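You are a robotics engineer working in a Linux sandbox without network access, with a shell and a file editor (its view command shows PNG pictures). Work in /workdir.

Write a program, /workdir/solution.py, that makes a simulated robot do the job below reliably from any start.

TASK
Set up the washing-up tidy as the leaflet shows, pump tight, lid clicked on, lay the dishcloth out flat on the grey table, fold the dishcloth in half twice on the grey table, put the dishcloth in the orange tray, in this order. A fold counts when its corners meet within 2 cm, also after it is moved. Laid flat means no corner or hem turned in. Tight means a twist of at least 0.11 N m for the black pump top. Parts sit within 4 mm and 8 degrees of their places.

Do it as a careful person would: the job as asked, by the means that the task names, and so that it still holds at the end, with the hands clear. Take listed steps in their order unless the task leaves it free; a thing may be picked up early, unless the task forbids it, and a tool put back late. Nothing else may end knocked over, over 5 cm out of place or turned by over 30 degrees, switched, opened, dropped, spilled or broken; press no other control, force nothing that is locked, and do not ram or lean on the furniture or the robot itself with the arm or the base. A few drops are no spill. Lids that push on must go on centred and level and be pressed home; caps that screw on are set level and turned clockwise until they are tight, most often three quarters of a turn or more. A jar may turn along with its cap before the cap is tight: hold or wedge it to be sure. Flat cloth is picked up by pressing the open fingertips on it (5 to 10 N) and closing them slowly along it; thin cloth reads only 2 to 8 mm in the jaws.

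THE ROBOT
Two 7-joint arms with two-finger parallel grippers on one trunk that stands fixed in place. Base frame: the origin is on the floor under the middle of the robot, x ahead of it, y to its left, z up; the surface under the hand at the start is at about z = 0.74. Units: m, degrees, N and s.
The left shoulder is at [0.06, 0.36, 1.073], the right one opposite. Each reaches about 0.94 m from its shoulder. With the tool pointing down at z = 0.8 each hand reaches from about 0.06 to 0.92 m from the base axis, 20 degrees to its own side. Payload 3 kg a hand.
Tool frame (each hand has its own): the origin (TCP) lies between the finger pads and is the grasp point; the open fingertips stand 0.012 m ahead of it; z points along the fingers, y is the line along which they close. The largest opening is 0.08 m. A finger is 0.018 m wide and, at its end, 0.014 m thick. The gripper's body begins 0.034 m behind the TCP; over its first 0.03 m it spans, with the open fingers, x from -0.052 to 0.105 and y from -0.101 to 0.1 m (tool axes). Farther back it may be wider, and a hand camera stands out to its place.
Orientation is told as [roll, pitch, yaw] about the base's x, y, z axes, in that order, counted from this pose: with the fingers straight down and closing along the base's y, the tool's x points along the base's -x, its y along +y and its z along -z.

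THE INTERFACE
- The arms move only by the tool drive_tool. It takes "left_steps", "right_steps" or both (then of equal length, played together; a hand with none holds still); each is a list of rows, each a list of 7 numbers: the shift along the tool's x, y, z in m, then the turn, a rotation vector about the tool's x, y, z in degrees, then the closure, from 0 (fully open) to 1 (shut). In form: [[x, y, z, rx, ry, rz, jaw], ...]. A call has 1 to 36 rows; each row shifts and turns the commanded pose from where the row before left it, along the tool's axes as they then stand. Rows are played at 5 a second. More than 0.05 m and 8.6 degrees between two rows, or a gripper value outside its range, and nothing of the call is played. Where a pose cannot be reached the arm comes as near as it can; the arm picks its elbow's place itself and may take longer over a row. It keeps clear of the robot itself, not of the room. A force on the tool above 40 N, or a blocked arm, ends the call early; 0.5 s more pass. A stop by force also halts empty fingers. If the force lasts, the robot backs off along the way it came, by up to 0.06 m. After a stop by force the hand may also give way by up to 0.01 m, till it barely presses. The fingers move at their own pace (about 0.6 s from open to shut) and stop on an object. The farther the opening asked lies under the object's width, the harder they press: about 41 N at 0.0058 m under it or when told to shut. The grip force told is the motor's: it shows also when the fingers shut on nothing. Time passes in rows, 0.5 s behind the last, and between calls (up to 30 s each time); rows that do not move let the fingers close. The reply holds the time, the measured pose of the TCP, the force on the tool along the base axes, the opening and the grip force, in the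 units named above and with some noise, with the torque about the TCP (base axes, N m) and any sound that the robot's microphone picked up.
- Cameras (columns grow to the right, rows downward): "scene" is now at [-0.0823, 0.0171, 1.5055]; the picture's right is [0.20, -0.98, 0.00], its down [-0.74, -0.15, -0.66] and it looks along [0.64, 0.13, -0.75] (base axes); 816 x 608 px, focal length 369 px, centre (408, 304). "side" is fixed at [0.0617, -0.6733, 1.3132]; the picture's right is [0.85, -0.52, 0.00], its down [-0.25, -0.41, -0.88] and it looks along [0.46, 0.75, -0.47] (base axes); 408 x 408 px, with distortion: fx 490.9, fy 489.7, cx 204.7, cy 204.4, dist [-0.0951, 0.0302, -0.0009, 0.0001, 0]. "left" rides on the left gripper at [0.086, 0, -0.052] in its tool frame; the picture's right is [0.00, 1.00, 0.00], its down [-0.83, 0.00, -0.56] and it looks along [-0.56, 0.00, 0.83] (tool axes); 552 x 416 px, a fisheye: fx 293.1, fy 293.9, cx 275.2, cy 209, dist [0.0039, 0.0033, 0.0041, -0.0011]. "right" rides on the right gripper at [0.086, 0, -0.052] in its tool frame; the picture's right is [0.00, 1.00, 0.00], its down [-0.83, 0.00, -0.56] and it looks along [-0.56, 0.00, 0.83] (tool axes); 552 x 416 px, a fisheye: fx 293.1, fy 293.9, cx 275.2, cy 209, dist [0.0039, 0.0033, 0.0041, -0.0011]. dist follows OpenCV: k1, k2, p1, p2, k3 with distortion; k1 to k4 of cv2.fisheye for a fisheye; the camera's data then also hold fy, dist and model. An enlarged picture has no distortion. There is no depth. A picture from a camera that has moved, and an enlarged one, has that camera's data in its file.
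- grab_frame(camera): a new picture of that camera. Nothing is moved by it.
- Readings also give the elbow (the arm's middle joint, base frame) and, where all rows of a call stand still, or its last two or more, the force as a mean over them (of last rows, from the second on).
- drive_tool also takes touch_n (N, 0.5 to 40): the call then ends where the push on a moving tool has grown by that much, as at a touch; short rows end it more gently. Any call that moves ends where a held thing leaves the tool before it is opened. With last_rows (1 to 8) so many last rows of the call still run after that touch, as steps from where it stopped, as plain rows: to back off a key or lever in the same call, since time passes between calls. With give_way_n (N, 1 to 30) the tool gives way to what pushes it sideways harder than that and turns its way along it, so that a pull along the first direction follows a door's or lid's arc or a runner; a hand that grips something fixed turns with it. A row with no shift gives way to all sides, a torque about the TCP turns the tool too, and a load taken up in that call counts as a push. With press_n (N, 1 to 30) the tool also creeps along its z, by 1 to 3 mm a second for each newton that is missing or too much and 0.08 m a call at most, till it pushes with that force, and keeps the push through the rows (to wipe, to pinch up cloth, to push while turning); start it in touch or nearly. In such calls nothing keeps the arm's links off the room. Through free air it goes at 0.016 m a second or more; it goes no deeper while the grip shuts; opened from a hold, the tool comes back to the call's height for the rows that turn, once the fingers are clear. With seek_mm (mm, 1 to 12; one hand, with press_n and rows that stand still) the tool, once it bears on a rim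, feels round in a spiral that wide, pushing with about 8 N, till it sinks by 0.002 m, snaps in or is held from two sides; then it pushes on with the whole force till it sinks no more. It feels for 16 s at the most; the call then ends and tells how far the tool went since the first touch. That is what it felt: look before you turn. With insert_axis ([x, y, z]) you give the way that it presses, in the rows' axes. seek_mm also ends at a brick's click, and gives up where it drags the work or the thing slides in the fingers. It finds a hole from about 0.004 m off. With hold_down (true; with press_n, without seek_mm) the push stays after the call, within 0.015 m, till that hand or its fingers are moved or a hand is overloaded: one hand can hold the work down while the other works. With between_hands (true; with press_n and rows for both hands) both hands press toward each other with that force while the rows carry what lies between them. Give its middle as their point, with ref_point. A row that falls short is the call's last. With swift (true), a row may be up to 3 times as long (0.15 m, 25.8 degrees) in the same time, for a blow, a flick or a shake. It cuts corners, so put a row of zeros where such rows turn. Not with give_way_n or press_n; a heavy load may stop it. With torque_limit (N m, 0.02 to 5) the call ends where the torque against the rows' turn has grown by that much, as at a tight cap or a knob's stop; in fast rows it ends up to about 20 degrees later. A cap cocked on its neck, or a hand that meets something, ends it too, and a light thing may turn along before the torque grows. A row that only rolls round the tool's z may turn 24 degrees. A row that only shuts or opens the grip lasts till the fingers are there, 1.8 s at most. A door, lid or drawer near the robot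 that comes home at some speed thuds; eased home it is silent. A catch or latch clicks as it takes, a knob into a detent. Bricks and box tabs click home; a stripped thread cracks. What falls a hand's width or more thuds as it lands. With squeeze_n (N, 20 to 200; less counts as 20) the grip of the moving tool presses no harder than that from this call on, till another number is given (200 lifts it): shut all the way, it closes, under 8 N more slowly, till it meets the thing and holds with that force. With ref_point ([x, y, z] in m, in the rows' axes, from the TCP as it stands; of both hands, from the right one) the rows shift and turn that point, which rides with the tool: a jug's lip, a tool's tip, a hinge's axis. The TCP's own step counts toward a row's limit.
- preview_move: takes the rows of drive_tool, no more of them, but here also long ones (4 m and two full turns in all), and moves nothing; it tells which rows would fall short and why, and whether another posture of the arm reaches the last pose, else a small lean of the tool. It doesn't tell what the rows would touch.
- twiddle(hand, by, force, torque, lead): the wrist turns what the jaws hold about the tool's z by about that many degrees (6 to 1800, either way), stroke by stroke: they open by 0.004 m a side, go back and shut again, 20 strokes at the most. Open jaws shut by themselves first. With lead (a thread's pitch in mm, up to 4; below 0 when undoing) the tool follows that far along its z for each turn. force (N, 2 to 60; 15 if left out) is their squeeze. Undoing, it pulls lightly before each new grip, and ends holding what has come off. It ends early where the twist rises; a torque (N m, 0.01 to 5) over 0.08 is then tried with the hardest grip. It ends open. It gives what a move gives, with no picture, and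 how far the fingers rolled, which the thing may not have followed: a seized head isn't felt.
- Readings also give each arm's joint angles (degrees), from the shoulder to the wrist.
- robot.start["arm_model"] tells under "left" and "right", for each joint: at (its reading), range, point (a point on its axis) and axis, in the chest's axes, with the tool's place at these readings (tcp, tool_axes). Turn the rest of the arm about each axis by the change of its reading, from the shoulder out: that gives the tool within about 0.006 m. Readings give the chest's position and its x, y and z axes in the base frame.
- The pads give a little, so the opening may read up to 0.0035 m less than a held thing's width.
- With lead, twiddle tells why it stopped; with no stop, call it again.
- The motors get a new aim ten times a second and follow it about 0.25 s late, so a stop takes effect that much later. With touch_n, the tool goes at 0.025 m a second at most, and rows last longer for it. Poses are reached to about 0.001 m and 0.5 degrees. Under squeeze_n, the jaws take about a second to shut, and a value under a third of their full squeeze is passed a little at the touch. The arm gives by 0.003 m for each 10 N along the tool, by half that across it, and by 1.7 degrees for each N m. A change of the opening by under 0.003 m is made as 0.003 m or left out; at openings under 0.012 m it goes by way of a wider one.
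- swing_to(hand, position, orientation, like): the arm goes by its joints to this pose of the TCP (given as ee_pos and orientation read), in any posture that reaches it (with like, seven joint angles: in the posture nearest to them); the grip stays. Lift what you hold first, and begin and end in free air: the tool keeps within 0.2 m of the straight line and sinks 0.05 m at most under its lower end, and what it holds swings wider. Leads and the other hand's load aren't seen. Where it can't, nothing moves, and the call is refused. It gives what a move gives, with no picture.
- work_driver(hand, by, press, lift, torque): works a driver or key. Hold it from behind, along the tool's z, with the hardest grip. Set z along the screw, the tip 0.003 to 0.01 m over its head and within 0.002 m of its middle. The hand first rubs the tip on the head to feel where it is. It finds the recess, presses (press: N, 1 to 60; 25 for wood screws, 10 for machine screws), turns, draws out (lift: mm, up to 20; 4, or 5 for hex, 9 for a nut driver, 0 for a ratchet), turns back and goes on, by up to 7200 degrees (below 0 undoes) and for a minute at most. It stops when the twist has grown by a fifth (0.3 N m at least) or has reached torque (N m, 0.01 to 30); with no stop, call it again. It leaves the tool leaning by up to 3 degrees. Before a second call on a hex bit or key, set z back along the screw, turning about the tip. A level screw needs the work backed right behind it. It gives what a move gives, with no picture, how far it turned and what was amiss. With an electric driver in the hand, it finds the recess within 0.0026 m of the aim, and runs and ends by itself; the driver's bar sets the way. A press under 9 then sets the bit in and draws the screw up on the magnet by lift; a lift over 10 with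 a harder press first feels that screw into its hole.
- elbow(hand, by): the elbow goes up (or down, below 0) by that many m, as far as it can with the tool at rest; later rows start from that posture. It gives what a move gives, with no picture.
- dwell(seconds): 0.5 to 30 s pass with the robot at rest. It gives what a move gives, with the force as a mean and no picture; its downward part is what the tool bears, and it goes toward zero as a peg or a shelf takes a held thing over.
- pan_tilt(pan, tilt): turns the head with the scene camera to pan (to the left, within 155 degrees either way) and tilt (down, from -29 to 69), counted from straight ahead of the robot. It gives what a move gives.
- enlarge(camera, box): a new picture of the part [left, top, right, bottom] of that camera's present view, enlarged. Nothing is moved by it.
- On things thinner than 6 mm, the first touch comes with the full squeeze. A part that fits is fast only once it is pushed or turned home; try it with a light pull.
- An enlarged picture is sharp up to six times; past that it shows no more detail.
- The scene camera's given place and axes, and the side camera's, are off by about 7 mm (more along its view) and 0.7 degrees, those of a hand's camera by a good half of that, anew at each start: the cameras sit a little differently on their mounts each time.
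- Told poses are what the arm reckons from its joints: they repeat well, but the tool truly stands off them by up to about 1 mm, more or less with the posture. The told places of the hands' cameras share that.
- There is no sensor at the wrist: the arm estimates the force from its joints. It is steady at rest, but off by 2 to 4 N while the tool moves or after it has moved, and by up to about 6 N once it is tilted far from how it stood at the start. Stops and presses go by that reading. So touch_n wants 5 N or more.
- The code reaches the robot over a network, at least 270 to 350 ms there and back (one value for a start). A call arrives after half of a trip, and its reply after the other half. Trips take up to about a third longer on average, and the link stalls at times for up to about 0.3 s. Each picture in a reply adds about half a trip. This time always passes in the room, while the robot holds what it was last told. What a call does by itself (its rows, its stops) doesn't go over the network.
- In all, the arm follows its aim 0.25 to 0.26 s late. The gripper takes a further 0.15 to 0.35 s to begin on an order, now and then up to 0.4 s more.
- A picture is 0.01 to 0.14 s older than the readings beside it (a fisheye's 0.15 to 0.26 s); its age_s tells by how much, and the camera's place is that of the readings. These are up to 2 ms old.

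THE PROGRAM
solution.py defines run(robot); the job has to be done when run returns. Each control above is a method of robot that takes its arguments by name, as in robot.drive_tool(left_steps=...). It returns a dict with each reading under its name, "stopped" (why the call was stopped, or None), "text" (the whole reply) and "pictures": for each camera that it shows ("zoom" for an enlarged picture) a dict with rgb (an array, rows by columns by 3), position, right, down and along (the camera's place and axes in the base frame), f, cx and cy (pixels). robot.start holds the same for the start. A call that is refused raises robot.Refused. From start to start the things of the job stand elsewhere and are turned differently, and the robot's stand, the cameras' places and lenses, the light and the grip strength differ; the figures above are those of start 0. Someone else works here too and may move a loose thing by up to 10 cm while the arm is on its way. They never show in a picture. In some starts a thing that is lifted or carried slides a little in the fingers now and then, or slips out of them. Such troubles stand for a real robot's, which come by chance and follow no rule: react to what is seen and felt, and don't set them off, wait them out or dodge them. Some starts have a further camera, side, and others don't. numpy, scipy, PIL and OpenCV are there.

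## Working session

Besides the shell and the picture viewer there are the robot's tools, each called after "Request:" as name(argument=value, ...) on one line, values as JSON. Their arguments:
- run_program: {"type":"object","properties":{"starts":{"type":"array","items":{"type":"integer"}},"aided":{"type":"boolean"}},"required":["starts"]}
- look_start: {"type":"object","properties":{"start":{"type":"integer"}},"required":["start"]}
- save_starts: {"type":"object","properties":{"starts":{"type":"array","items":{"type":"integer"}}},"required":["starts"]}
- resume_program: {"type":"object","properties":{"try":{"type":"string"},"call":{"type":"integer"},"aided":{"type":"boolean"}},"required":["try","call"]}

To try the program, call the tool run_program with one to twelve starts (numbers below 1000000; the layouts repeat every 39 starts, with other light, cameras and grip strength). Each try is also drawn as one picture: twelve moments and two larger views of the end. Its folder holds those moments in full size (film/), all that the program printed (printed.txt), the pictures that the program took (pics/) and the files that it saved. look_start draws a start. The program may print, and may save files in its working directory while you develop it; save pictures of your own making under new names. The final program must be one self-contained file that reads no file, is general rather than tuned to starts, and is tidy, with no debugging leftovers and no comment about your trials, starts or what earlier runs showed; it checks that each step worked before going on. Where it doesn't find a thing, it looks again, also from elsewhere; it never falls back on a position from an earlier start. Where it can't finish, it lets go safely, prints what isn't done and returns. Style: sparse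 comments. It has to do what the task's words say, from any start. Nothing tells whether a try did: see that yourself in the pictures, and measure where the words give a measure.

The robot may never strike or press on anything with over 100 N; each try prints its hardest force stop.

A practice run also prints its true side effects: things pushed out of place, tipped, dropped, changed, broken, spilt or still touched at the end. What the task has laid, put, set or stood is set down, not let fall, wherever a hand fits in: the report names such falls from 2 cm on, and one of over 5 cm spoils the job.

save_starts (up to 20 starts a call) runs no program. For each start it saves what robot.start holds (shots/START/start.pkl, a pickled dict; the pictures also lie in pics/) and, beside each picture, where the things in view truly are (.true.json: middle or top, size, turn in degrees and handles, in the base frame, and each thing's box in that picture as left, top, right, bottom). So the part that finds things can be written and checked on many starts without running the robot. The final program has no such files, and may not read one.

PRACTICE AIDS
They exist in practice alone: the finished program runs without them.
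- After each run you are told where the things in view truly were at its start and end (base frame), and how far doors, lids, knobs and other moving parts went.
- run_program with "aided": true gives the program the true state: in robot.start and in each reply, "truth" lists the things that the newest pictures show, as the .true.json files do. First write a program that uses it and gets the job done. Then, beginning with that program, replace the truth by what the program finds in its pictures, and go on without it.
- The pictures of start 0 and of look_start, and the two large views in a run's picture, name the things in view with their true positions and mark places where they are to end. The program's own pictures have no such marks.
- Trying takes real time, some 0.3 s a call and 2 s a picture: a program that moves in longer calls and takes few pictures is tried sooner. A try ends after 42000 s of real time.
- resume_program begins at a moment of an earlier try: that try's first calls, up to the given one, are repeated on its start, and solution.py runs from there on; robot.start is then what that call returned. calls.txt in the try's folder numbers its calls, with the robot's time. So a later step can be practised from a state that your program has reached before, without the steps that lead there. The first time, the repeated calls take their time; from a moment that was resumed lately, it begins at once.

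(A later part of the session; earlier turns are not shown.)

```bash
cd /workdir; sed -n 655,675p runs/046_start242/log.txt | cut -c1-250; echo ...; sed -n 872,890p runs/046_start242/log.txt | cut -c1-330; echo ...;  sed -n 1030,1062p runs/046_start242/log.txt | cut -c1-280
```

```text
  #355 t858.1 drive[1]  L[0.5857,0.2929,0.8081] o[0.1,-10.1,-120.1] F[2.2,-0.7,1.6] T[-0.01,0.34,-0.13] g0.0437  
  #356 t859.5 drive[1]  L[0.5856,0.2929,0.8081] o[0.1,-10.1,-120.1] F[2.2,-1.0,1.5] T[0.0,0.33,-0.13] g0.0548  
  #357 t861.2 drive[4]  L[0.5848,0.2929,0.9221] o[0.1,-10.1,-120.1] F[1.8,0.6,2.3] T[-0.1,0.26,-0.12] g0.0548  
  #358 t-1.0 grab_ {'camera': 'left'}   
   SEEN tin fit 1.07 at [0.5853 0.2932 0.746 ] yaw 100 moved [-0.3  0.3] err [0.3 1.2] true yaw -59 tilt 0 foot 0.746
PLAN lid 3.1 0.0 0.0185 room 0.0065 0.0322
  #359 t863.9 drive[1]  L[0.5849,0.2926,0.9221] o[0.1,-10.1,-120.1] F[1.7,0.6,2.9] T[-0.08,0.26,-0.08] g0.0646  
  #360 t867.2 swing  L[0.4611,0.3711,0.9305] o[-13.8,9.9,-36.2] F[2.2,-0.3,1.9] T[-0.09,0.31,-0.08] g0.0646  
  #361 t869.9 swing  L[0.336,0.5099,0.8792] o[-0.1,0.0,50.1] F[0.8,-0.7,1.6] T[-0.08,0.32,-0.19] g0.0646  
  #362 t872.8 drive[2] {'touch_n': 8} L[0.3359,0.5103,0.8285] o[-0.1,0.1,50.0] F[0.8,0.0,2.6] T[0.0,0.24,0.13] g0.0646  
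  #363 t-1.0 grab_ {'camera': 'left'}   
   SEEN lid fit 1.29 at [0.3341 0.5099 0.74  ] yaw 0 moved [-1.4 -0.4] err [-0.9 -1.1] true yaw -103 tilt 0 foot 0.740
  #364 t874.5 drive[1]  L[0.335,0.5104,0.8184] o[-0.1,0.2,50.0] F[1.5,-0.9,1.8] T[0.1,0.37,-0.03] g0.0646  
  #365 t877.7 drive[3] {'touch_n': 8} L[0.3347,0.5101,0.7694] o[-0.1,0.1,50.0] F[0.4,-0.3,2.2] T[0.05,0.25,-0.16] g0.0646 STOP:row 3 (left hand): touch 
TROUBLE something is in the way
  #366 t878.7 drive[1]  L[0.3348,0.5101,0.7694] o[-0.1,0.1,50.0] F[0.6,-0.5,1.6] T[0.07,0.28,-0.16] g0.0648  
  #367 t879.9 drive[1]  L[0.3347,0.5101,0.7696] o[-0.2,0.1,50.0] F[1.2,-0.2,0.5] T[0.04,0.39,0.07] g0.0757 STOP:row 1 (left hand): the force on the tool passed its limit at 40 N (the readings are from after the stop) {'stops so far': '1, the hardest 
  #368 t882.6 drive[9]  L[0.3354,0.5097,0.9399] o[-0.2,0.1,50.0] F[1.2,0.8,1.1] T[-0.14,0.28,-0.06] g0.0757  {'stops so far': '1, the hardest at 40 N'}
  #369 t884.5 swing  L[0.3826,0.4416,1.0175] o[7.9,20.4,36.3] F[0.3,0.2,1.4] T[-0.18,0.14,-0.2] g0.0757  {'stops so far': '1, the hardest at 40 N'}
  #370 t887.3 swing  L[0.4251,0.4033,1.103] o[-2.9,38.9,8.0] F[0.2,-0.5,2.1] T[-0.13,0.03,-0.15] g0.0757  {'stops so far': '1, the hardest at 40 N'}
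  #371 t889.3 swing  L[0.4729,0.3372,1.14] o[-13.2,32.8,-21.6] F[0.6,0.5,1.0] T[-0.26,0.25,-0.08] g0.0757  {'stops so far': '1, the hardest at 40 N'}
...
CLOTH 10 share 1.02 open 1.00 top 6 (247 -181  4) (523 -182  3) (526  150  1) (252  154  3) | 276 332 274 335 max 433 
   flaws [-0.35  0.78  0.64  0.59  0.5   0.57  0.6 ] [336. 276. 330. 275.]
SWIVEL
   PLAN both 6.4 60 0 apart 0.013
  #519 t1263.2 drive[1]  L[0.4461,0.0001,1.1297] o[0.1,22.1,15.2] F[2.8,1.7,2.9] T[-0.26,0.45,-0.1] g0.0300 R[0.4002,-0.4801,1.1003] o[0.0,0.0,-0.1] F[0.0,-0.4,-0.6] T[0.14,0.03,0.04] g0.0300  {'stops so far': '1, the hardest at 40 N'}
  #520 t1265.6 swing  L[0.3994,0.3605,1.0999] o[-0.1,-0.2,-0.1] F[1.8,-1.1,1.1] T[0.14,0.35,-0.03] g0.0300  {'stops so far': '1, the hardest at 40 N'}
  #521 t1267.7 swing  R[0.3731,-0.3461,1.0706] o[22.8,1.7,35.1] F[0.9,-1.7,-0.7] T[0.38,0.13,-0.16] g0.0300  {'stops so far': '1, the hardest at 40 N'}
  #522 t1270.2 swing  R[0.3336,-0.1611,0.9236] o[17.0,0.8,72.9] F[1.2,-1.0,0.5] T[0.22,0.18,0.03] g0.0300  {'stops so far': '1, the hardest at 40 N'}
  #523 t1272.8 swing  R[0.2965,-0.1229,0.8241] o[0.0,0.1,90.1] F[-0.8,-0.4,-0.9] T[0.04,-0.04,-0.18] g0.0300  {'stops so far': '1, the hardest at 40 N'}
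  #524 t1278.1 swing  L[0.5042,0.1209,0.8441] o[-0.2,-0.2,150.0] F[1.1,0.4,2.7] T[-0.05,0.2,-0.08] g0.0300  {'stops so far': '1, the hardest at 40 N'}
  #525 t1280.0 drive[5]  L[0.4784,0.0903,0.7741] o[-0.2,-0.1,150.1] F[0.2,0.8,3.3] T[-0.1,0.2,-0.17] g0.0300 R[0.2972,-0.1236,0.7736] o[0.0,0.1,90.0] F[1.4,0.0,0.5] T[0.18,0.23,-0.03] g0.0300  {'stops so far': '1, the hardest at 40 N'}
  #526 t1282.2 drive[6]  L[0.4784,0.0899,0.7541] o[-0.1,0.0,150.1] F[0.9,0.2,5.9] T[-0.08,0.52,-0.1] g0.0300 R[0.2967,-0.1234,0.7538] o[0.1,0.1,90.0] F[-2.9,-1.4,19.2] T[0.27,0.2,-0.01] g0.0300  {'stops so far': '1, the hardest at 40 N'}
  #527 t1283.4 drive[2]  L[0.4785,0.0898,0.7541] o[-0.1,-0.1,150.0] F[0.5,0.7,6.9] T[-0.09,0.44,-0.23] g0.0300 R[0.2967,-0.1235,0.7554] o[0.1,0.1,90.0] F[-0.2,-1.6,-0.8] T[0.35,0.14,-0.11] g0.0300  {'stops so far': '1, the hardest at 40 N'}
  #528 t1284.7 drive[2]  L[0.4786,0.0898,0.7541] o[-0.1,-0.1,150.0] F[0.4,0.7,6.9] T[-0.09,0.44,-0.22] g0.0300 R[0.2966,-0.1236,0.7541] o[0.1,0.1,90.0] F[-0.1,-1.5,0.1] T[0.3,0.17,-0.08] g0.0300  {'stops so far': '1, the hardest at 40 N'}
  #529 t1286.9 drive[2]  L[0.4783,0.0898,0.7543] o[-0.1,-0.1,150.0] F[1.6,-0.8,3.1] T[-0.09,0.49,-0.03] g0.0300 R[0.2968,-0.1234,0.7542] o[0.1,0.2,90.1] F[1.2,-1.2,0.5] T[0.3,0.25,-0.01] g0.0301 STOP:row 2 (right hand): the force on the tool passed its limit at 73 N (the readings are from after the stop) {'stops so far': '2, the
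TROUBLE a hand was stopped: stopped in row 2 (right hand): the force on the tool passed its limit at 73 N (the readings are from after the stop); the commanded pose is now the measured one
  #530 t1288.0 drive[1]  L[0.4784,0.0898,0.7543] o[-0.2,-0.1,150.1] F[2.4,-0.4,3.3] T[-0.05,0.51,-0.16] g0.0300  {'stops so far': '2, the hardest at 73 N'}
  #531 t1289.4 drive[3]  L[0.4785,0.0903,0.839] o[-0.2,-0.1,150.0] F[0.0,-1.2,2.5] T[0.02,0.24,-0.11] g0.0300  {'stops so far': '2, the hardest at 73 N'}
  #532 t1291.2 drive[1]  R[0.2968,-0.123,0.756] o[0.1,0.1,90.1] F[1.6,-1.0,-0.9] T[0.17,0.25,0.0] g0.0300  {'stops so far': '2, the hardest at 73 N'}
...
   PLAN right 0.2 -60
  #642 t1559.6 drive[1]  R[0.4001,-0.4799,1.0997] o[-0.1,0.0,0.1] F[0.0,-0.4,-1.0] T[0.26,-0.08,0.02] g0.0000  {'stops so far': '5, the hardest at 73 N'}
  #643 t1562.7 swing  L[0.4,0.36,1.1003] o[0.0,-0.2,0.0] F[0.8,0.2,1.8] T[-0.12,0.15,-0.07] g0.0000  {'stops so far': '5, the hardest at 73 N'}
  #644 t1565.6 swing  R[0.4561,0.0801,0.8596] o[0.0,0.3,30.0] F[0.2,-0.6,-1.1] T[0.19,0.1,0.04] g0.0000  {'stops so far': '5, the hardest at 73 N'}
  #645 t1567.1 drive[3]  R[0.4564,0.0793,0.7892] o[0.1,0.3,29.9] F[1.0,-1.2,0.0] T[0.29,0.13,0.1] g0.0000  {'stops so far': '5, the hardest at 73 N'}
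  #646 t1575.1 drive[36]  R[0.2606,0.1454,0.7539] o[0.1,0.2,29.9] F[-0.5,0.1,0.9] T[0.01,0.07,-0.03] g0.0000  {'stops so far': '5, the hardest at 73 N'}
  #647 t1576.4 drive[2]  R[0.2602,0.1449,0.7894] o[0.1,0.2,29.9] F[0.7,-0.6,-0.7] T[0.15,0.29,-0.1] g0.0000  {'stops so far': '5, the hardest at 73 N'}
  #648 t1579.0 swing  R[0.3306,-0.138,0.9749] o[-2.8,-0.9,15.2] F[-0.1,-0.7,-0.9] T[0.23,0.05,0.0] g0.0000  {'stops so far': '5, the hardest at 73 N'}
  #649 t1582.0 swing  R[0.4001,-0.479,1.0999] o[0.0,0.1,0.0] F[0.5,-1.0,-0.8] T[0.27,0.18,-0.07] g0.0000  {'stops so far': '5, the hardest at 73 N'}
  #650 t1585.2 swing  L[0.4469,0.0007,1.1295] o[0.1,21.8,15.0] F[1.5,0.5,2.4] T[-0.15,0.16,-0.07] g0.0000  {'stops so far': '5, the hardest at 73 N'}
  #651 t-1.0 enlar {'camera': 'left', 'box': [110, 0, 440, 295]}   {'1.20 times; it has an f, cx and cy of its own': ''}
CLOTH 18 share 1.02 open 1.00 top 6 (249 -183  4) (524 -182  3) (525  153  1) (251  153  3) | 275 335 274 336 max 435 
   flaws [-0.39  0.83  0.6   0.6   0.54  0.56  0.56] [337. 274. 333. 276.]
SWIVEL
   PLAN both 6.3 60 0 apart 0.014
  #652 t1588.9 drive[1]  L[0.4469,0.0007,1.1296] o[0.1,21.8,15.0] F[1.5,0.7,2.5] T[-0.16,0.17,-0.05] g0.0300 R[0.4004,-0.4802,1.0998] o[0.0,0.1,0.0] F[0.0,-1.0,-0.7] T[0.26,0.16,-0.06] g0.0300  {'stops so far': '5, the hardest at 73 N'}
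  #653 t1591.4 swing  L[0.4001,0.3602,1.0998] o[-0.1,0.1,-0.1] F[2.7,-0.1,1.9] T[-0.06,0.52,-0.06] g0.0300  {'stops so far': '5, the hardest at 73 N'}
  #654 t1593.5 swing  R[0.3733,-0.3458,1.0703] o[22.8,1.7,35.1] F[0.5,-1.6,-0.3] T[0.26,0.07,0.03] g0.0300  {'stops so far': '5, the hardest at 73 N'}
  #655 t1596.0 swing  R[0.3352,-0.1613,0.9236] o[16.8,0.6,72.6] F[0.7,-1.1,0.7] T[0.26,0.04,-0.01] g0.0300  {'stops so far': '5, the hardest at 73 N'}
  #656 t1598.6 swing  R[0.2988,-0.1233,0.8243] o[0.1,0.0,90.2] F[0.6,0.0,-1.0] T[0.01,0.22,-0.08] g0.0300  {'stops so far': '5, the hardest at 73 N'}
  #657 t1604.1 swing  L[0.5049,0.1235,0.8433] o[0.3,-0.1,150.2] F[1.2,-0.7,1.7] T[0.08,0.33,-0.03] g0.0300  {'stops so far': '5, the hardest at 73 N'}
  #658 t1606.0 drive[5]  L[0.4795,0.0923,0.7741] o[0.3,0.0,150.2] F[0.2,2.0,0.8] T[-0.26,0.19,-0.1] g0.0300 R[0.2989,-0.1231,0.7733] o[0.2,0.1,90.1] F[0.0,-0.4,-0.5] T[0.13,0.11,0.06] g0.0300  {'stops so far': '5, the hardest at 73 N'}
  #659 t1608.0 drive[6]  L[0.4795,0.0924,0.7542] o[0.2,0.0,150.3] F[0.8,0.7,7.1] T[-0.01,0.28,-0.04] g0.0300 R[0.2993,-0.1236,0.7539] o[0.1,0.1,90.1] F[-0.7,-0.3,4.1] T[0.02,0.02,-0.2] g0.0300  {'stops so far': '5, the hardest at 73 N'}
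  #660 t1615.5 drive[33]  L[0.3536,0.0801,0.8087] o[-0.2,0.1,-119.8] F[2.8,-0.5,2.5] T[0.01,0.57,-0.13] g0.0300 R[0.5695,-0.1004,0.8087] o[0.0,0.1,179.9] F[1.3,0.0,-0.7] T[0.08,0.2,-0.07] g0.0300  {'stops so far': '5, the hardest at 73 N'}
  #661 t1618.2 swing  R[0.522,-0.1888,0.9505] o[2.2,-17.3,122.6] F[0.5,-1.6,-1.5] T[0.35,0.31,-0.21] g0.0300  {'stops so far': '5, the hardest at 73 N'}
  #662 t1621.0 swing  R[0.4503,-0.3666,1.0833] o[12.6,-6.2,38.3] F[-1.0,-0.5,-2.0] T[0.32,0.09,-0.08] g0.0300  {'stops so far': '5, the hardest at 73 N'}
  #663 t1622.7 swing  R[0.3993,-0.4802,1.1002] o[-0.1,-0.2,0.0] F[-0.4,0.2,0.1] T[0.09,0.17,-0.1] g0.0300  {'stops so far': '5, the hardest at 73 N'}
  #664 t1624.8 swing  L[0.4009,-0.0096,1.13] o[-0.1,22.0,180.0] F[2.4,-1.8,-0.4] T[0.15,0.54,-0.1] g0.0300  {'stops so far': '5, the hardest at 73 N'}
  #665 t-1.0 enlar {'camera': 'left', 'box': [110, 0, 440, 295]}   {'1.20 times; it has an f, cx and cy of its own': ''}
CLOTH 19 share 1.02 open 1.00 top 6 (627 -152  4) (632  122  3) (297  130  1) (291 -143  3) | 274 335 273 336 max 434 
SMOOTH
   PLAN left 0.2 90
  #666 t1627.1 drive[1]  L[0.4011,-0.01,1.1296] o[-0.1,22.0,180.0] F[2.0,-1.7,0.6] T[0.19,0.45,0.04] g0.0000  {'stops so far': '5, the hardest at 73 N'}
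```

```bash
cd /workdir; cat src/g_courses.py
```

```text
# ---------------------------------------------------------------- courses for one hand or both

# A way is a list of marks; the jaws close along the bearing `closing`, and `pace` is the length of a row.
Mark = namedtuple('Mark', 'pos closing tilt gap pace')
Step = namedtuple('Step', 'pos axes gap pace')
Course = namedtuple('Course', 'cost steps tag station', defaults=[None, None])
AWKWARD = 19


def steps_of(hand, way, flip, lean=0.0):
    """The fingertips tilt toward the closing bearing and lean to its left; high up, they also lean to keep the wrist in easy reach."""
    pos, closing, tilt, gap, pace = (np.array(column, float) for column in zip(*way))
    ahead, height = heading(closing), pos[:, 2] - TABLE
    axes = spin(tilt[:, None] * np.cross(ahead, UP)) @ spin((lean * ahead.T).T) @ spin((closing + flip)[:, None] * UP) @ tool_axes(0)
    wrist = pos - 0.207 * axes[..., 2] - hand.chain.points[0]
    far = np.clip(norm(wrist) - 0.755, 0, 0.1) * np.clip((height - 0.05) / 0.05, 0, 1)
    near = np.clip(0.28 - wrist[:, 0], 0, 0.11) * np.clip((height - 0.08) / 0.12, 0, 1)
    ease = far[:, None] * unit(np.cross(wrist, UP)) + near[:, None] * LEFT
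    return list(map(Step, pos, spin(300 * ease * (gap == 0)[:, None]) @ axes, gap, pace))


def refined(pos, axes):
    """Paths (first index) with poses put in so that no step is long, and where the given poses now are."""
    more, given = [(pos[0], axes[0])], [0]
    for i in range(len(pos) - 1):
        shift, turn = pos[i + 1] - pos[i], spin_of(axes[i + 1] @ np.swapaxes(axes[i], -1, -2))
        count = int(np.ceil(max(norm(shift).max() / 0.05, norm(turn).max() / 12) - 0.001))
        more += [(pos[i] + n / count * shift, spin(n / count * turn) @ axes[i]) for n in range(1, count + 1)]
        given.append(len(more) - 1)
    return *map(np.array, zip(*more)), np.array(given)


class Crew:
    """Chooses among courses and plays them. A plan gives a course for each hand that takes part."""

    def __init__(self, body, room):
        self.body, self.room, self.hands = body, room, (body.left, body.right)

    def rank(self, hand, courses, without, from_here=False):
        """The courses that the arm follows best, their costs, and the room that they take at each step."""
        level, *solids = self.room.solids('cloth', *without)
        options = [(c.steps[0].pos, c.steps[0].axes, c.cost, n) for n, c in enumerate(courses)]
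        if from_here:
            stations = [Station(cost, hand.pos, hand.axes, hand.pos, hand.q, None, n) for *_, cost, n in options]
        else:
            stations = hand.stations(options, [level] + solids, courses[0].steps[0].gap, 0.05, alone=True, keep=len(options))
        if not stations:
            raise Trouble(f'the {hand.name} hand cannot get there')
        poses = [[(s.above, s.axes)] + courses[s.tag].steps for s in stations]
        pos, axes, given = refined(*(np.array([[pose[i] for pose in row] for row in poses]).swapaxes(0, 1) for i in range(2)))
        q, fine = hand.chain.follow(np.array([s.q for s in stations]), pos, axes)
        cost = (np.array([s.cost for s in stations]) + np.maximum(20 - hand.chain.leeway(q).min(0), 0) / 10
                + np.maximum(50 - q[..., 3].min(0), 0) / 6 + np.maximum(10 - np.abs(q[..., 5]).min(0), 0) / 3 + 40 * ~fine.all(0))
        order = np.argsort(cost)
        keep = order[np.sort(np.unique([stations[i].tag for i in order], return_index=True)[1])][:48]
        q, pos, axes = q[:, keep], pos[:, keep], axes[:, keep]
        table = box(vec(self.room.front + 0.5, 0, TABLE - 0.1), (1, 2, 0.2))
        fingers = np.array([carried(finger_spheres(step.gap), pos[i], axes[i]) for step, i in zip(courses[0].steps, given[1:])])
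        room = np.vstack([clearance(solids + [table], hand.chain.spheres(q)) / 2, clearance(solids + [table], carried(PALM, pos, axes)),
                          clearance(solids, fingers)]).min(0)
        ranked = [courses[stations[i].tag]._replace(station=stations[i]) for i in keep]
        return ranked, cost[keep] + crowding(room) + 40 * (room < 0.003), hand.hull(q[given])

    def together(self, courses, from_here=False):
        """The cheapest plan for both hands, from a function that lists a hand's courses."""
        (lefts, left_costs, left_hulls), (rights, right_costs, right_hulls) = (self.rank(hand, courses(hand), (), from_here) for hand in self.hands)
        apart = np.array([separation(left_hulls[:, i, None], right_hulls).min(0) for i in range(len(lefts))])
        costs = left_costs[:, None] + right_costs + crowding(apart / 2) + 40 * (apart < 0.004)
        i, j = np.unravel_index(costs.argmin(), costs.shape)
        log('   PLAN both %.1f' % costs[i, j], lefts[i].tag, rights[j].tag, 'apart %.3f' % apart[i, j])  #DEV
        if costs[i, j] > AWKWARD:
            raise Trouble('the hands cannot do that together')
        return dict(zip(self.hands, (lefts[i], rights[j])))

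    def alone(self, courses, *without, hands=None):
        best = AWKWARD, None
        for hand in hands or self.hands:
            try:
                ranked, costs, _ = self.rank(hand, courses(hand), without)
            except Trouble:
                continue
            if costs.min() < best[0]:
                best = costs.min(), {hand: ranked[costs.argmin()]}
        if not best[1]:
            raise Trouble('neither hand can do that')
        log('   PLAN %s %.1f' % (next(iter(best[1])).name, best[0]), next(iter(best[1].values())).tag)  #DEV
        return best[1]

    def arrive(self, plan):
        """The hands come one after the other, a little wide of their places, and then to their first steps."""
        self.body.play({hand: [(*hand.aim, 1 - course.steps[0].gap / OPEN)] for hand, course in plan.items()})
        middle, hands = np.mean([course.station.pos for course in plan.values()], 0), list(plan)[::-1]
        hands[0].other.park(self.room.solids())
        for hand in hands:
            station = plan[hand].station
            places = station.above + np.array([0.04, 0.08, 0.12, 0.16])[:, None] * (unit(at_height(station.pos - middle, 0)) + UP / 2)
            postures, fine = hand.chain.follow(station.q, places, [station.axes] * len(places))
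            fine &= clearance(self.room.solids(), hand.hull(postures)) > 0.01
            hand.swing([station._replace(above=p, q=q) for p, q in zip(places[fine], postures[fine])] + [station], self.room.solids())
        self.play({hand: [c.steps[0]._replace(pos=c.station.above), c.steps[0]] for hand, c in plan.items()})

    def play(self, steps, **options):
        """Gives whether a touch has ended the steps; where the cloth slips out, they go on."""
        paths = {hand: [(*hand.aim, hand.jaw)] for hand in steps}
        for goals in zip(*steps.values()):
            goals = dict(zip(steps, goals))
            count = max(max(len(hand.path(goal.pos, goal.axes, goal.pace, 8.0, start=paths[hand][-1])),
                            abs(OPEN * (1 - paths[hand][-1][2]) - goal.gap) / (2 * goal.pace)) for hand, goal in goals.items())
            for hand, goal in goals.items():
                poses = hand.path(goal.pos, goal.axes, 1, 180, round(count), paths[hand][-1])
                jaws = np.linspace(paths[hand][-1][2], 1 - goal.gap / OPEN, len(poses) + 1)[1:]
                paths[hand] += [(pos, axes, jaw) for (pos, axes, _), jaw in zip(poses, jaws)]
        stopped = self.body.play({hand: path[1:] for hand, path in paths.items()}, **options)['stopped'] or ''
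        if 'left the tool' in stopped:
            log('   SLIP')  #DEV
            for hand in steps:
                hand.jaw = 1.0
            done = 1 + np.argmin([norm(step.pos - hand.pos) + 10 * step.gap for step in steps[hand]])
            return done < len(steps[hand]) and self.play({hand: rest[done:] for hand, rest in steps.items()}, **options)
        if stopped and 'touch_n' not in options:
            raise Trouble('a hand was stopped: ' + stopped)
        return bool(stopped)

    def perform(self, plan, first, last=None, **options):
        return self.play({hand: course.steps[first:last] for hand, course in plan.items()}, **options)

    def bear(self, plan, force, last):
        """Goes down to the second step till each hand bears with about that force, and on to the last step at that height."""
        rest = {hand: hand.force[2] for hand in plan}
        sinks = {hand: 0.7 * GIVE * force - 0.009 * norm(hand.axes[:2, 2]) for hand in plan}
        lowered = lambda hand, steps: [step._replace(pos=step.pos - sinks[hand] * UP) for step in steps]
        for _ in range(4):
            self.play({hand: lowered(hand, course.steps[1:2] * 2) for hand, course in plan.items()})
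            missing = {hand: force - (hand.force[2] - rest[hand] + (hand.pos[2] - hand.aim.pos[2]) / GIVE) / 2 for hand in plan}
            if max(map(abs, missing.values())) < 0.3 * force + 0.5:
                break
            sinks = {hand: sinks[hand] + GIVE * missing[hand] for hand in plan}
        self.play({hand: lowered(hand, course.steps[2:last]) for hand, course in plan.items()})

    def check_grip(self, plan, least, most):
        """Backs out unless the jaws of each hand are between these openings."""
        if any(hand.gap > most for hand in plan):
            self.body.play({hand: hand.path(count=3) for hand in plan})
        log('   HELD', [hand.gap for hand in plan])  #DEV
        if not all(least < hand.gap < most for hand in plan):
            self.back_out(plan)
            raise Trouble('the grip has missed')

    def back_out(self, plan):
        self.play({hand: [c.steps[0]._replace(pos=pos) for pos in (hand.pos, c.steps[0].pos, c.station.above)] for hand, c in plan.items()})
```

```bash
cd /workdir; sed -n 1,260p src/g_laundry.py
```

```text
# ---------------------------------------------------------------- the dishcloth

# How to pinch a corner: how far inside it, at what angle to its bisector, and from what opening.
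Nip = namedtuple('Nip', 'depth angle opening')
NIPS = [Nip(0.031, 90, 0.046), Nip(0.02, 0, 0.036), Nip(0.026, 90, 0.056)]
FLIPS = (-90, 90)
HEM_GRIP, CORNER_GRIP = 0.018, 0.026
NARROWEST = 0.056  # half the least distance between the two grips
SCOOPED = 9  # steps in a scoop


def pressing(pos, closing, gap):
    return [Mark(pos + 0.034 * UP, closing, 0, gap, 0.025), Mark(pos + 0.0135 * UP, closing, 0, gap, 0.005)]


def pinching(pos, closing, gap):
    way = pressing(pos, closing, gap)
    return way + [way[1]._replace(gap=0.014, pace=0.0023), way[1]._replace(gap=0, pace=0.03), Mark(pos + 0.03 * UP, closing, 0, 0, 0.01)]


def stroking(corner, inward, closing):
    """Skims outward over a corner, which turns back what stands up there, and pats it down."""
    way = [(0.1, 0.05, 0.04), (0.095, 0.02, 0.015), (0.06, 0.0175, 0.015), (0.012, 0.0175, 0.01), (0.012, 0.013, 0.002), (0.012, 0.05, 0.02)]
    return [Mark(corner + inset * inward + height * UP, closing, 0, 0, pace) for inset, height, pace in way]


def dropping(pos, closing, side):
    low = at_height(pos, TABLE + 0.024)
    return [Mark(low, closing, 0, gap, 0.01) for gap in (0, 0.014, 0.046)] + [Mark(low + (0.02, 0.02 * side, 0.09), closing, 0, 0.046, 0.02)]


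def scooping(tip, front, depth, tilt):
    """The lower finger goes under cloth that overhangs the table, turns it up and waits there for the other finger."""
    sine, cosine, overhang = np.sin(np.radians(tilt)), np.cos(np.radians(tilt)), front - tip[0]
    outside, under, top = -overhang - 0.008, min(depth * sine + 0.002 - 0.87 * overhang, -0.003), depth + 0.004 - overhang
    sunk = min(0.027, 0.078 * sine - 0.014)
    fingertip = [(outside, 0.025, 0.078, 0.025), (outside, -0.4 * sunk, 0.078, 0.012), (outside + 0.6 * sunk * sine, -sunk, 0.078, 0.006),
                 (under, -sunk, 0.078, 0.012), (under, -0.01, 0.078, 0.005), (0.6 * under + 0.4 * top, 0.002, 0.078, 0.005),
                 (top, 0.014, 0.06, 0.005), (top, 0.014, 0.014, 0.005), (top, 0.014, 0, 0.03)]
    return [Mark(vec(front + x, tip[1], TABLE + z) + gap / 2 * vec(cosine, 0, sine) - 0.012 * vec(sine, 0, -cosine), 0, tilt, gap, pace)
            for x, z, gap, pace in fingertip]


def landing(goal, tilt, side):
    """Lays a scooped hem down on `goal` and sweeps the rear finger over it."""
    end = goal + (0.012 * np.sin(np.radians(tilt)) - 0.028, 0, 0.028)
    return [Mark(end, 0, -tilt, gap, 0.015) for gap in (0, 0.014, 0.022)] + [
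        Mark(end + (0.04, 0, 0.004), 0, -0.8 * tilt, 0.022, 0.012), Mark(end + (0.04, 0.02 * side, 0.08), 0, -0.3 * tilt, 0.022, 0.02)]


def paging(tip, goal, tilt, end_tilt):
    """Carries a scooped hem over to the far one like a page."""
    arc = [(0.14, 0.25, tilt), (0.325, 0.375, 0.6 * tilt), (0.5, 0.41, 0), (0.675, 0.36, -0.6 * end_tilt), (0.81, 0.24, -end_tilt)]
    return [Mark(tip + share * (goal - tip) + height * norm(goal - tip) * UP, 0, angle, 0, 0.02) for share, height, angle in arc]


def stowing(start, goal, turn, tilt, end_tilt):
    """Lifts the packet by its corner and trails it down so that this corner ends on `goal`."""
    lifted, over = start + (0.13, 0, 0.22), goal + 0.21 * heading(turn) + 0.25 * UP
    way = [Mark(start + (0.04, 0, 0.08), 0, tilt, 0, 0.025)] + [Mark(lifted + s * (over - lifted), s * turn, 15, 0, 0.025) for s in (0, 0.5, 1)]
    trail = [(0.2, 0.2, 0), (0.13, 0.14, 0), (0.07, 0.085, 0), (0.024, 0.04, 0), (0.024, 0.04, 0.014), (0.024, 0.042, 0.026),
             (-0.02, 0.055, 0.026), (-0.02, 0.12, 0.026)]
    return way + [Mark(goal + reach * heading(turn) + height * UP, turn, end_tilt, gap, 0.015) for reach, height, gap in trail]


class Laundry:
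    """Lays the dishcloth flat, folds it and puts it in the tray, which is slid out of the way meanwhile."""

    def __init__(self, body, room, eyes):
        self.body, self.room, self.eyes, self.crew = body, room, eyes, Crew(body, room)
        self.front, self.near = room.front, min(room.front + 0.027, 0.46)
        self.lane = np.clip(room.wall - 0.609, -0.025, 0.02 if self.front > 0.27 else 0.005)
        self.middle = vec(self.front + 0.2, self.lane, TABLE)
        self.centre = room.cloth[:, :3].mean(0)
        # A table close to the robot leaves less room for a tilted hand.
        self.tilt, self.overhang, self.behind = (35, 0.019, 0.05) if self.front > 0.27 else (20, 0.013, 0.035)
        self.home, self.rounds, self.fumbles = None, iter(range(80)), 0

    def work(self):
        self.home = self.eyes.find_tray()
        for attempt in range(3):
            try:
                self.make_room()
                quad = self.lay_flat()
                for step in (self.fold, self.fold, self.stow):
                    quad = np.roll(self.check_shape(self.insist(step, quad)), 1, 0)
                tray = self.room.things['tray']
                if (np.abs((quad - tray.pos) @ tray.axes) > np.array(BOXES['tray']) / 2).any():
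                    raise Trouble('the dishcloth is not in the tray')
                return
            except Trouble as trouble:
                log('TROUBLE', trouble)  #DEV
                self.withdraw()
                if attempt == 2:
                    self.move_tray(self.home)
                    raise trouble

    def insist(self, step, quad):
        """Repeats a step that fails, for as long as the cloth keeps its shape."""
        self.quad = quad
        for _ in range(3):
            try:
                return step(self.quad)
            except Trouble as trouble:
                log('TROUBLE', trouble)  #DEV
                self.withdraw()
                seen = self.look()
                if self.pull_in(seen):
                    seen = self.look()
                self.quad = matched(seen.quad(), self.quad)
                if np.abs(sides_of(self.quad) - sides_of(quad)).max() > 0.01:
                    raise trouble
        raise Trouble('the dishcloth cannot be gripped')

    def withdraw(self):
        """Lowers what is still held over the table, lets go and lifts the hands."""
        holding = [hand for hand in self.crew.hands if hand.jaw == 1 and hand.gap > 0.001 and hand.pos[2] > TABLE + 0.06]
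        if holding:
            self.body.play({hand: hand.path(vec(self.front + 0.27, hand.pos[1], TABLE + 0.05), step=1, count=20) for hand in holding})
        for hand in self.crew.hands:
            if hand.pos[2] < TABLE + 0.06 or hand in holding:
                hand.set_gap(max(hand.gap, 0.03))
                hand.move(at_height(hand.pos, max(hand.pos[2], TABLE + 0.1)))

    def look(self):
        seen = self.eyes.find_cloth(at_height(self.centre, TABLE))
        self.centre = at_height(seen.centre, TABLE)
        return seen

    def make_room(self):
        """Gets the cloth off the tray and the tray to the back of the table."""
        parked = upright((min(self.front + 0.55, 0.94), self.room.wall - 0.789, TABLE), 90)
        for _ in range(3):
            seen, tray = self.look(), self.room.things['tray']
            inside = solids_of('tray', tray)[0](seen.grid[seen.mask > 0] + 0.008 * UP) < -0.004
            if inside.mean() < 0.003:
                break
            if inside.mean() > 0.25:
                self.drag_out(self.centre + 0.004 * UP)
            else:
                self.slide(self.centre, self.centre + 0.08 * LEFT)
        self.move_tray(parked)

    def move_tray(self, goal):
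        """Slides the tray by its near rim, sideways at the front of the table and lengthwise along the counter."""
        crew, hand = self.crew, self.body.right
        for _ in range(5):
            tray = self.eyes.find_tray()
            ahead = [max((sign * pose.axes[:, 1] for sign in (1, -1)), key=lambda a: a[0]) for pose in (tray, goal)]
            (start, end), yaws = (pose.pos - 0.1185 * a + 0.02 * UP for pose, a in zip((tray, goal), ahead)), bearing(np.array(ahead))
            if norm(tray.pos - goal.pos) < 0.012 and abs(yaws[1] - yaws[0]) < 6:
                return
            back = int(end[0] > start[0])
            bend = vec(min(start[0], end[0]), (start, end)[back][1], end[2]), yaws[back]
            way = lambda pos, yaw: [
                Mark(start + 0.03 * UP, yaws[0], 0, 0.03, 0.025), Mark(start, yaws[0], 0, 0.03, 0.01), Mark(start, yaws[0], 0, 0, 0.03),
                Mark(*bend, 0, 0, 0.02), Mark(pos, yaw, 0, 0, 0.025), Mark(pos, yaw, 0, 0.03, 0.03), Mark(pos + 0.1 * UP, yaw, 0, 0.03, 0.03)]
            courses = [Course(cost + abs(lean) / 10, steps_of(hand, way(*stop), flip, lean), stop)
                       for cost, stop in ((0, (end, yaws[1])), (8, bend)) for flip in FLIPS for lean in (0, -8, 8, -16, 16)]
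            plan = crew.alone(lambda _: courses, 'tray', hands=[hand])
            crew.arrive(plan)
            if crew.perform(plan, 1, 2, touch_n=8) or crew.perform(plan, 2, 3) or hand.gap < 0.001:
                crew.back_out(plan)
            else:
                crew.perform(plan, 3)
                pos, yaw = plan[hand].tag
                self.room.things['tray'] = upright(at_height(pos, TABLE) + 0.1185 * heading(yaw), yaw + 90)
        raise Trouble('the tray does not go where it should')

    def slide(self, start, end, turn=0.0, gap=0.07):
        """Drags the cloth under the fingertips."""
        def courses(hand):
            way = lambda closing: pressing(start, closing, gap) + [
                Mark(start + share * (end - start) + height * UP, closing + share * turn, 0, gap, 0.012)
                for share, height in ((0.33, 0.0135), (0.67, 0.0135), (1, 0.0135), (1, 0.07))]
            return [Course(0, steps_of(hand, way(closing), 90), closing) for closing in range(-180, 180, 30)]

        log('SLIDE', start[:2].round(3), end[:2].round(3), round(turn)); mark(start, end)  #DEV
        plan = self.crew.alone(courses)
        self.crew.arrive(plan)
        self.crew.bear(plan, 4, None)
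        self.centre = self.centre + (end - start) * (gap > 0)

    def pull_in(self, seen):
        """Slides the cloth onto the table if it hangs over the edge; gives whether it did."""
        overhangs = seen.edge[:, 0].min() < self.front + 0.003
        if overhangs:
            start = vec(max(self.centre[0], self.front + 0.04), self.centre[1:])
            self.slide(start, start + 0.05 * AHEAD)
        return overhangs

    def drag_out(self, pos):
        """Picks the cloth up with one hand and trails it over the free part of the table."""
        stops = [pos + 0.3 * UP, self.middle + (-0.1, 0, 0.33), self.middle + (0.13, 0, 0.04)]

        def courses(hand):
            way = lambda closing: pinching(pos, closing, 0.056) + [Mark(p, closing, 0, 0, 0.03) for p in stops] + dropping(stops[-1], closing, 0)
            return [Course(0, steps_of(hand, way(closing), 90), closing) for closing in range(-180, 180, 30)]

        log('DRAG OUT'); mark(pos, text='drag out')  #DEV
        plan = self.crew.alone(courses, 'tray')
        self.crew.arrive(plan)
        self.crew.bear(plan, 8, 4)
        self.crew.check_grip(plan, 0.0012, 0.03)
        self.crew.perform(plan, 4)
        self.centre = self.middle

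    def lay_flat(self):
        """Spreads the cloth by two corners, then turns it over and smooths it till it is quite flat."""
        tugs, misses, shares, smoothed, swivelled, passes = 0, 0, [], False, False, 0.9
        for _ in self.rounds:
            seen = self.look()
            try:
                if self.pull_in(seen):
                    continue
                if seen.share > 0.95 and not smoothed:
                    smoothed = True
                    self.smooth(seen.quad(), (2, 1), (3, 0))
                    continue
                flat = shares and seen.share > 0.9 and seen.flaw() < passes
                if flat and sides_of(seen.quad())[0] < CLOTH.mean():
                    return seen.quad()
                gaining = len(shares) < (4 if seen.share > 0.9 else 2) or seen.share > max(shares) + 0.03
                if flat or not gaining and not swivelled and seen.share > 0.75:
                    shares, smoothed, swivelled = [0] if flat else [], False, True
                    self.swivel(seen.quad())
                elif gaining and misses < 3 and seen.share > 0.55 and np.diff(seen.near_side()) > 0.19:
                    smoothed = False
                    self.turn_over(seen)
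                    misses, shares, passes = 0, shares + [seen.share], max(passes + 0.1 * (seen.share > 0.9), 1)
                elif seen.share < 0.45 and tugs < 2 and self.tug(seen):
                    tugs += 1
                else:
                    self.spread(seen, misses)
                    tugs, misses, shares, smoothed, swivelled = 0, 0, [], False, False
            except Trouble as trouble:
                log('TROUBLE', trouble)  #DEV
                tugs, misses = 0, misses + 1
                self.withdraw()
        raise Trouble('the dishcloth does not lie flat')

    def swivel(self, quad):
        """Gives the cloth a quarter turn, with the hands on two opposite corners if they can."""
        centre, end = quad.mean(0), self.middle + 0.02 * AHEAD
        log('SWIVEL'); mark(text='swivel')  #DEV
        for quarter, corners in ((90, quad[[3, 1]]), (-90, quad[[0, 2]])):
            turn = quarter + 90 - bearing(quad[0] - quad[1])

            def courses(hand):
                arm = 0.65 * (corners[int(hand.side < 0)] - centre)
                way = lambda closing: pressing(centre + arm, closing, 0.03) + [
                    Mark(centre + min(2 * s, 1) * (end - centre) + spin(s * turn * UP) @ arm + height * UP, closing + s * turn, 0, 0.03, 0.012)
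                    for s, height in [(n / 8, 0.0135) for n in range(1, 9)] + [(1, 0.07)]]
                return [Course(0, steps_of(hand, way(closing), 90), closing) for closing in range(-180, 180, 30)]

            try:
                plan = self.crew.together(courses)
            except Trouble:
                continue
            self.crew.arrive(plan)
```

```bash
cd /workdir; sed -n 261,490p src/g_laundry.py
```

```text
            self.centre = end
            return self.crew.bear(plan, 4, None)
        self.slide(centre, end, 90)

    def smooth(self, quad, *groups):
        inward = unit(unit(np.roll(quad, 1, 0) - quad) + unit(np.roll(quad, -1, 0) - quad))
        log('SMOOTH'); mark(text='smooth')  #DEV
        for group in groups:
            way = lambda closing: sum((stroking(quad[i], inward[i], closing) for i in group), [])
            plan = self.crew.alone(lambda hand: [Course(0, steps_of(hand, way(closing), 90), closing) for closing in range(-180, 180, 30)])
            self.crew.arrive(plan)
            self.crew.perform(plan, 1)

    def tug(self, seen):
        """Draws out the less clear end of the likeliest hem; gives whether there was need."""
        for first, second in seen.hems()[:1]:
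            tip, chord = max(first, second, key=lambda tip: tip.misfit), first.pos - second.pos
            start = at_height(tip.pos, TABLE) + 0.016 * heading(tip.inward)
            end = start + 0.06 * unit(unit(start - self.centre) + 0.5 * unit(np.cross(chord, UP)))
            if (tip.misfit > 0.2 or norm(chord) < 0.17) and min(start[0], end[0]) > self.front + 0.03:
                log('TUG %.2f %.2f' % (first.misfit, second.misfit)); mark(first.pos, second.pos, text='tug')  #DEV
                try:
                    self.slide(start, end, gap=0)
                except Trouble:
                    return False
                return True
        return False

    def laying(self, y, drop):
        """Places for a held hem, from which what hangs below it is drawn over the table's edge onto its top."""
        back, end = self.front - self.behind, self.near + drop
        ramp = np.linspace((back, y, TABLE + drop - 0.045), (end - 0.04, y, TABLE + 0.051), 5)
        return [vec(back, y, TABLE + drop + 0.05), *ramp, vec(end, y, TABLE + 0.036)]

    def spread(self, seen, misses):
        """Hangs the cloth from the likeliest hem and lays it down."""
        hems = [hem for hem in seen.hems() if min(tip.pos[0] for tip in hem) > self.front + 0.008][:3]
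        first = misses // len(NIPS) % max(len(hems), 1)
        for tips in hems[first:] + hems[:first]:
            for away in (True, False):
                ends = tips if away else tips[::-1]
                if abs(wrap(90 - bearing(ends[0].pos - ends[1].pos))) < 115:
                    try:
                        plan, steps = self.plan_spread(dict(zip(self.crew.hands, ends)), NIPS[misses % len(NIPS)], away)
                    except Trouble:
                        continue
                    log('SPREAD', 'away' if away else 'toward', ['%.2f' % t.misfit for t in ends], 'nip', misses % 3); mark(*(t.pos for t in ends), text='spread')  #DEV
                    return self.hang_and_lay(plan, steps, 0.0065 + 0.0007 * misses)
            if self.present(*tips):
                return
        tip = min(seen.tips(), key=lambda tip: tip.misfit, default=None)
        self.drag_out(at_height(tip.pos, TABLE) + 0.03 * heading(tip.inward) if tip and misses % 2 == 0 else self.centre)

    def present(self, left, right):
        """Slides the cloth so that these tips lie side by side at its back; gives whether there was need."""
        turn, end = wrap(90 - bearing(left.pos - right.pos)), self.middle + 0.02 * AHEAD
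        end[1] -= (spin(turn * UP) @ ((left.pos + right.pos) / 2 - self.centre))[1]
        needed = abs(turn) > 20 or norm(end - self.centre) > 0.05
        if needed:
            self.slide(self.centre, end, np.clip(turn, -90, 90))
        return needed

    def plan_spread(self, tips, nip, away):
        """Gives a plan, and a function for its steps once the span between the hands is known."""
        places = {hand: at_height(tip.pos, TABLE) + nip.depth * heading(tip.inward) for hand, tip in tips.items()}
        bar = places[self.body.left] - places[self.body.right]
        swing, low = wrap(90 - bearing(bar)), places[self.body.right] + bar / 2 + 0.07 * UP
        top = vec(np.clip(low[0] - 0.1 * away, max(self.front + 0.1, 0.42), 0.62), self.lane, TABLE + 0.37)

        def steps(hand, style, span, drop=0.305):
            (flip, skew, lean, end_lean), inward = style, tips[hand].inward
            start, arm = inward + nip.angle + skew, hand.side * unit(bar) * max(0.46 * norm(bar), 0.1)
            turn = swing + wrap((180 + 45 * hand.side if away else -45 * hand.side) - inward - swing) - skew
            way = pinching(places[hand], start, nip.opening)
            way += [Mark(low + s * (top - low) + spin(s * swing * UP) @ arm, start + s * turn, 0, 0, 0.045 if s else 0.01) for s in np.linspace(0, 1, 7)]
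            way += [Mark(top + hand.side * span / 2 * LEFT, start + turn, 0, 0, 0.0035)]
            way += [Mark(pos, start + turn, 0, 0, 0.03) for pos in self.laying(self.lane + hand.side * span / 2, drop)]
            way += dropping(way[-1].pos, start + turn, hand.side)
            return steps_of(hand, way, flip, np.interp(range(len(way)), [5, 11], [lean, end_lean]))

        leans = [(0, 0), (0, -15), (0, 15), (-15, 0), (15, 0), (-15, -15), (15, 15), (-25, -15), (25, 15)]
        styles = [(flip, skew, *lean) for flip in FLIPS for skew in (0, -20, 20) for lean in leans]
        courses = lambda hand: [Course(abs(s[1]) / 15 + abs(s[2]) / 15 + abs(s[3]) / 30, steps(hand, s, 0.196) + steps(hand, s, 0.28, 0.25)[12:], s)
                                for s in styles]
        return self.crew.together(courses), steps

    def hang_and_lay(self, plan, steps, thickest):
        crew, (left, right) = self.crew, self.crew.hands
        crew.arrive(plan)
        crew.bear(plan, 8, 4)
        crew.check_grip(plan, 0.0012, thickest)
        crew.perform(plan, 4, 5)
        if crew.perform(plan, 5, 6, **({'touch_n': 7} if norm(left.pos - right.pos) < 0.2 else {})):
            crew.back_out(plan)
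            raise Trouble('the two grips are too close along the cloth')
        crew.perform(plan, 6, 12)
        if min(left.gap, right.gap) > 0.0008 and norm(left.pos - right.pos) < 0.32:
            crew.play({hand: steps(hand, course.tag, 0.33)[12:13] for hand, course in plan.items()}, touch_n=5)
        span = max(norm(left.pos - right.pos) - 0.004, 0.196)
        log('   SPAN %.3f' % span, left.gap, right.gap)  #DEV
        crew.play({hand: steps(hand, course.tag, span, CLOTH[int(span < 0.26)] - 0.025)[13:] for hand, course in plan.items()})
        self.centre = self.middle

    def offer(self, quad, count, y, overhang):
        """Slides the cloth till its first one or two corners hang over the table's edge; gives its corners."""
        goal = vec(self.front - overhang, y, TABLE)
        for _ in range(4):
            turn = -bearing(quad[2] - quad[0] if count == 1 else np.cross(quad[0] - quad[1], UP))
            centre, point = quad.mean(0), quad[:count].mean(0)
            told_offer(quad, count, goal)  #DEV
            if np.abs(quad[:count, 0] - goal[0]).max() < 0.006 and abs(point[1] - y) < 0.015 and abs(turn) < 8:
                return quad
            end = goal + spin(turn * UP) @ (centre - point)
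            self.slide(centre, end + 0.003 * unit(end - centre), turn)
            meant = end + (quad - centre) @ spin(turn * UP).T
            self.quad = quad = matched(self.look().quad(), meant)
            # What droops shows less overhang than it has.
            droops = quad[:count, 0] < self.front - 0.003
            quad[:count, 0] = np.where(droops, np.minimum(quad, meant)[:count, 0], quad[:count, 0])
        raise Trouble('the dishcloth does not slide to the edge of the table')

    def scoop(self, plan, least):
        crew = self.crew
        crew.arrive(plan)
        if crew.perform(plan, 1, 2, touch_n=10) or crew.perform(plan, 2, 4, touch_n=10):
            crew.back_out(plan)
            raise Trouble('a finger has met something at the edge of the table')
        crew.perform(plan, 4, SCOOPED)
        self.fumbles += 1
        crew.check_grip(plan, least, 0.012)
        self.fumbles = 0

    def carry_hem(self, hem, courses_at):
        """Scoops a hem of this length as far inside its corners as both hands can, since a corner slips off the finger, and goes on."""
        for half in np.arange(max(hem / 2 - 0.04 - 0.015 * min(self.fumbles, 2), NARROWEST), max(hem / 2 - 0.02, 0.07), 0.007):
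            courses = lambda hand: courses_at(hand, hand.side * half)
            with suppress(Trouble):
                plan = self.crew.together(courses)
                break
        else:
            raise Trouble('the hands cannot reach the hem together')
        log('   inset %.0f' % (500 * hem - 1000 * half))  #DEV
        self.scoop(plan, 0.0012)
        if all(abs(hand.q[2] - course.station.q[2]) < 20 for hand, course in plan.items()):
            return self.crew.perform(plan, SCOOPED)
        log('   REPLAN')  #DEV
        # An arm has put its elbow elsewhere than planned.
        rest = lambda hand: [c._replace(steps=c.steps[SCOOPED:]) for c in courses(hand) if c.tag[0] == plan[hand].tag[0]]
        self.crew.perform(self.crew.together(rest, from_here=True), 0)

    def hem_courses(self, hand, tip, goal, arc, care=0.0):
        """Courses that scoop the hem at `tip`, follow arc(end tilt) and land it on `goal`."""
        ways = {tilt: scooping(tip, self.front, HEM_GRIP, self.tilt) + arc(tilt) + landing(goal, tilt, hand.side) for tilt in (25, 12, 0)}
        leans = [(lean, lean - hand.side * more) for lean in (0, -9, 9, -17, 17, -25, 25) for more in (0, 11)]
        return [Course(np.abs(lean).sum() / 30 + care * abs(lean[0]) + (25 - tilt) / 10, steps_of(hand, way, flip, np.interp(range(len(way)), [10, 12], lean)), (flip, lean, tilt))
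                for tilt, way in ways.items() for flip in FLIPS for lean in leans]

    def turn_over(self, seen):
        """Hangs the cloth from its near hem and lays it down again."""
        quad = seen.quad()
        ends, length = seen.near_side(), CLOTH[int(sides_of(quad)[0] < 0.295)]
        log('TURN OVER', ends.round(3), length); mark(text='turn over')  #DEV
        quad = self.offer(quad, 2, self.lane, self.overhang)

        def courses(hand, offset):
            tip = quad[0] + (ends.mean() - offset) * unit(quad[1] - quad[0])
            arc = lambda tilt: [Mark(tip + (0.035, 0, 0.14), 0, self.tilt / 2, 0, 0.025)] + [
                Mark(pos, 0, -share * tilt, 0, 0.03) for pos, share in zip(self.laying(tip[1], length - 0.023), (0, 0, 0.2, 0.5, 0.8, 1))]
            return self.hem_courses(hand, tip, vec(self.near + length, tip[1], TABLE), arc)

        self.carry_hem(ends[1] - ends[0], courses)
        self.centre = self.middle

    def fold(self, quad):
        """Folds the side from the first to the second corner onto the one opposite; gives where the corners should then be."""
        log('FOLD'); mark(text='fold')  #DEV
        first = sides_of(quad)[0] > 0.22
        allowance, layers, loose = (vec(0.0055, 0.001, 0), 2, (2, 3)) if first else (vec(0.001, 0.003, 0), 4, (3,))
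        if self.fumbles and first:
            self.smooth(quad, (0, 1))
        quad = self.offer(quad, 2, self.lane, self.overhang)
        near, far = quad[:2], quad[:1:-1]

        def courses(hand, offset):
            tip = near.mean(0) + offset * unit(near[0] - near[1])
            goal = far.mean(0) + (offset + 0.002 * hand.side) * unit(far[0] - far[1]) + allowance
            return self.hem_courses(hand, tip, goal, lambda tilt: paging(tip, goal, self.tilt, tilt), 0.1)

        self.carry_hem(sides_of(quad)[0], courses)
        folded = np.vstack([(near + far) / 2, quad[2:]])
        with suppress(Trouble):
            self.smooth(folded + 0.0011 * layers * UP, loose)
        return folded

    def check_shape(self, model):
        """The cloth's corners, if it has the model's shape."""
        self.centre = model.mean(0)
        seen = self.look()
        quad = matched(seen.quad(), model)
        errors = sides_of(quad) - sides_of(model)
        log('   SHAPE sides', np.round(sides_of(quad) * 1000), 'errors', np.round(errors * 1000), 'moved', np.round((quad - model)[:, :2] * 1000).tolist(), 'fill %.2f' % (seen.share * CLOTH.prod() / np.prod(sides_of(quad)) ** 0.5))  #DEV
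        if np.abs(errors).max() > 0.018:
            raise Trouble('the corners of the dishcloth do not meet')
        return quad

    def stow(self, quad):
        """Takes the packet by its first corner, where all four of the cloth's lie, and lays it in the tray."""
        log('STOW'); mark(text='stow')  #DEV
        shape = (quad - quad[0]) @ spin(-bearing(quad[2] - quad[0]) * UP).T
        others = solids_of('tray', self.home) + self.room.solids('cloth', 'tray')[1:]
        ys = self.lane + np.arange(-0.04, 0.2, 0.01)
        rooms = np.array([clearance(others, balls(np.linspace(shape, np.roll(shape, 1, 0), 8).reshape(-1, 3) + (self.front - 0.027, y, TABLE + 0.01))) for y in ys])
        quad = self.offer(quad, 1, ys[np.minimum(rooms, 0.04).argmax()], 0.008 + self.overhang)
        self.move_tray(self.home)
        return self.lay_in(quad)

    def lay_in(self, quad):
        tray, sides = self.room.things['tray'], quad[[1, 3]] - quad[0]
        turns = [wrap(bearing(sign * tray.axes[:, 1]) - bearing(max(sides, key=norm))) for sign in (1, -1)]
        models = {turn: tray.pos + (quad - quad.mean(0)) @ spin(turn * UP).T for turn in turns}
        starts = {tilt: scooping(quad[0], self.front, CORNER_GRIP, tilt) for tilt in (self.tilt, self.tilt - 5)}
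        ways = [(abs(turn) / 90 + (self.tilt - tilt) / 3 + (35 - end_tilt) / 10, start + stowing(start[-1].pos, models[turn][0], turn, tilt, end_tilt), turn)
                for turn in turns for tilt, start in starts.items() for end_tilt in (35, 20, 5)]
        plan = self.crew.alone(lambda hand: [Course(cost + abs(lean) / 15, steps_of(hand, way, flip, np.interp(range(len(way)), [9, 12], [0, lean])), turn)
                                             for cost, way, turn in ways for flip in FLIPS for lean in (0, -12, 12, -24, 24)], 'tray')
        self.scoop(plan, 0.0035)
        self.crew.perform(plan, SCOOPED)
        return models[next(iter(plan.values())).tag]
```

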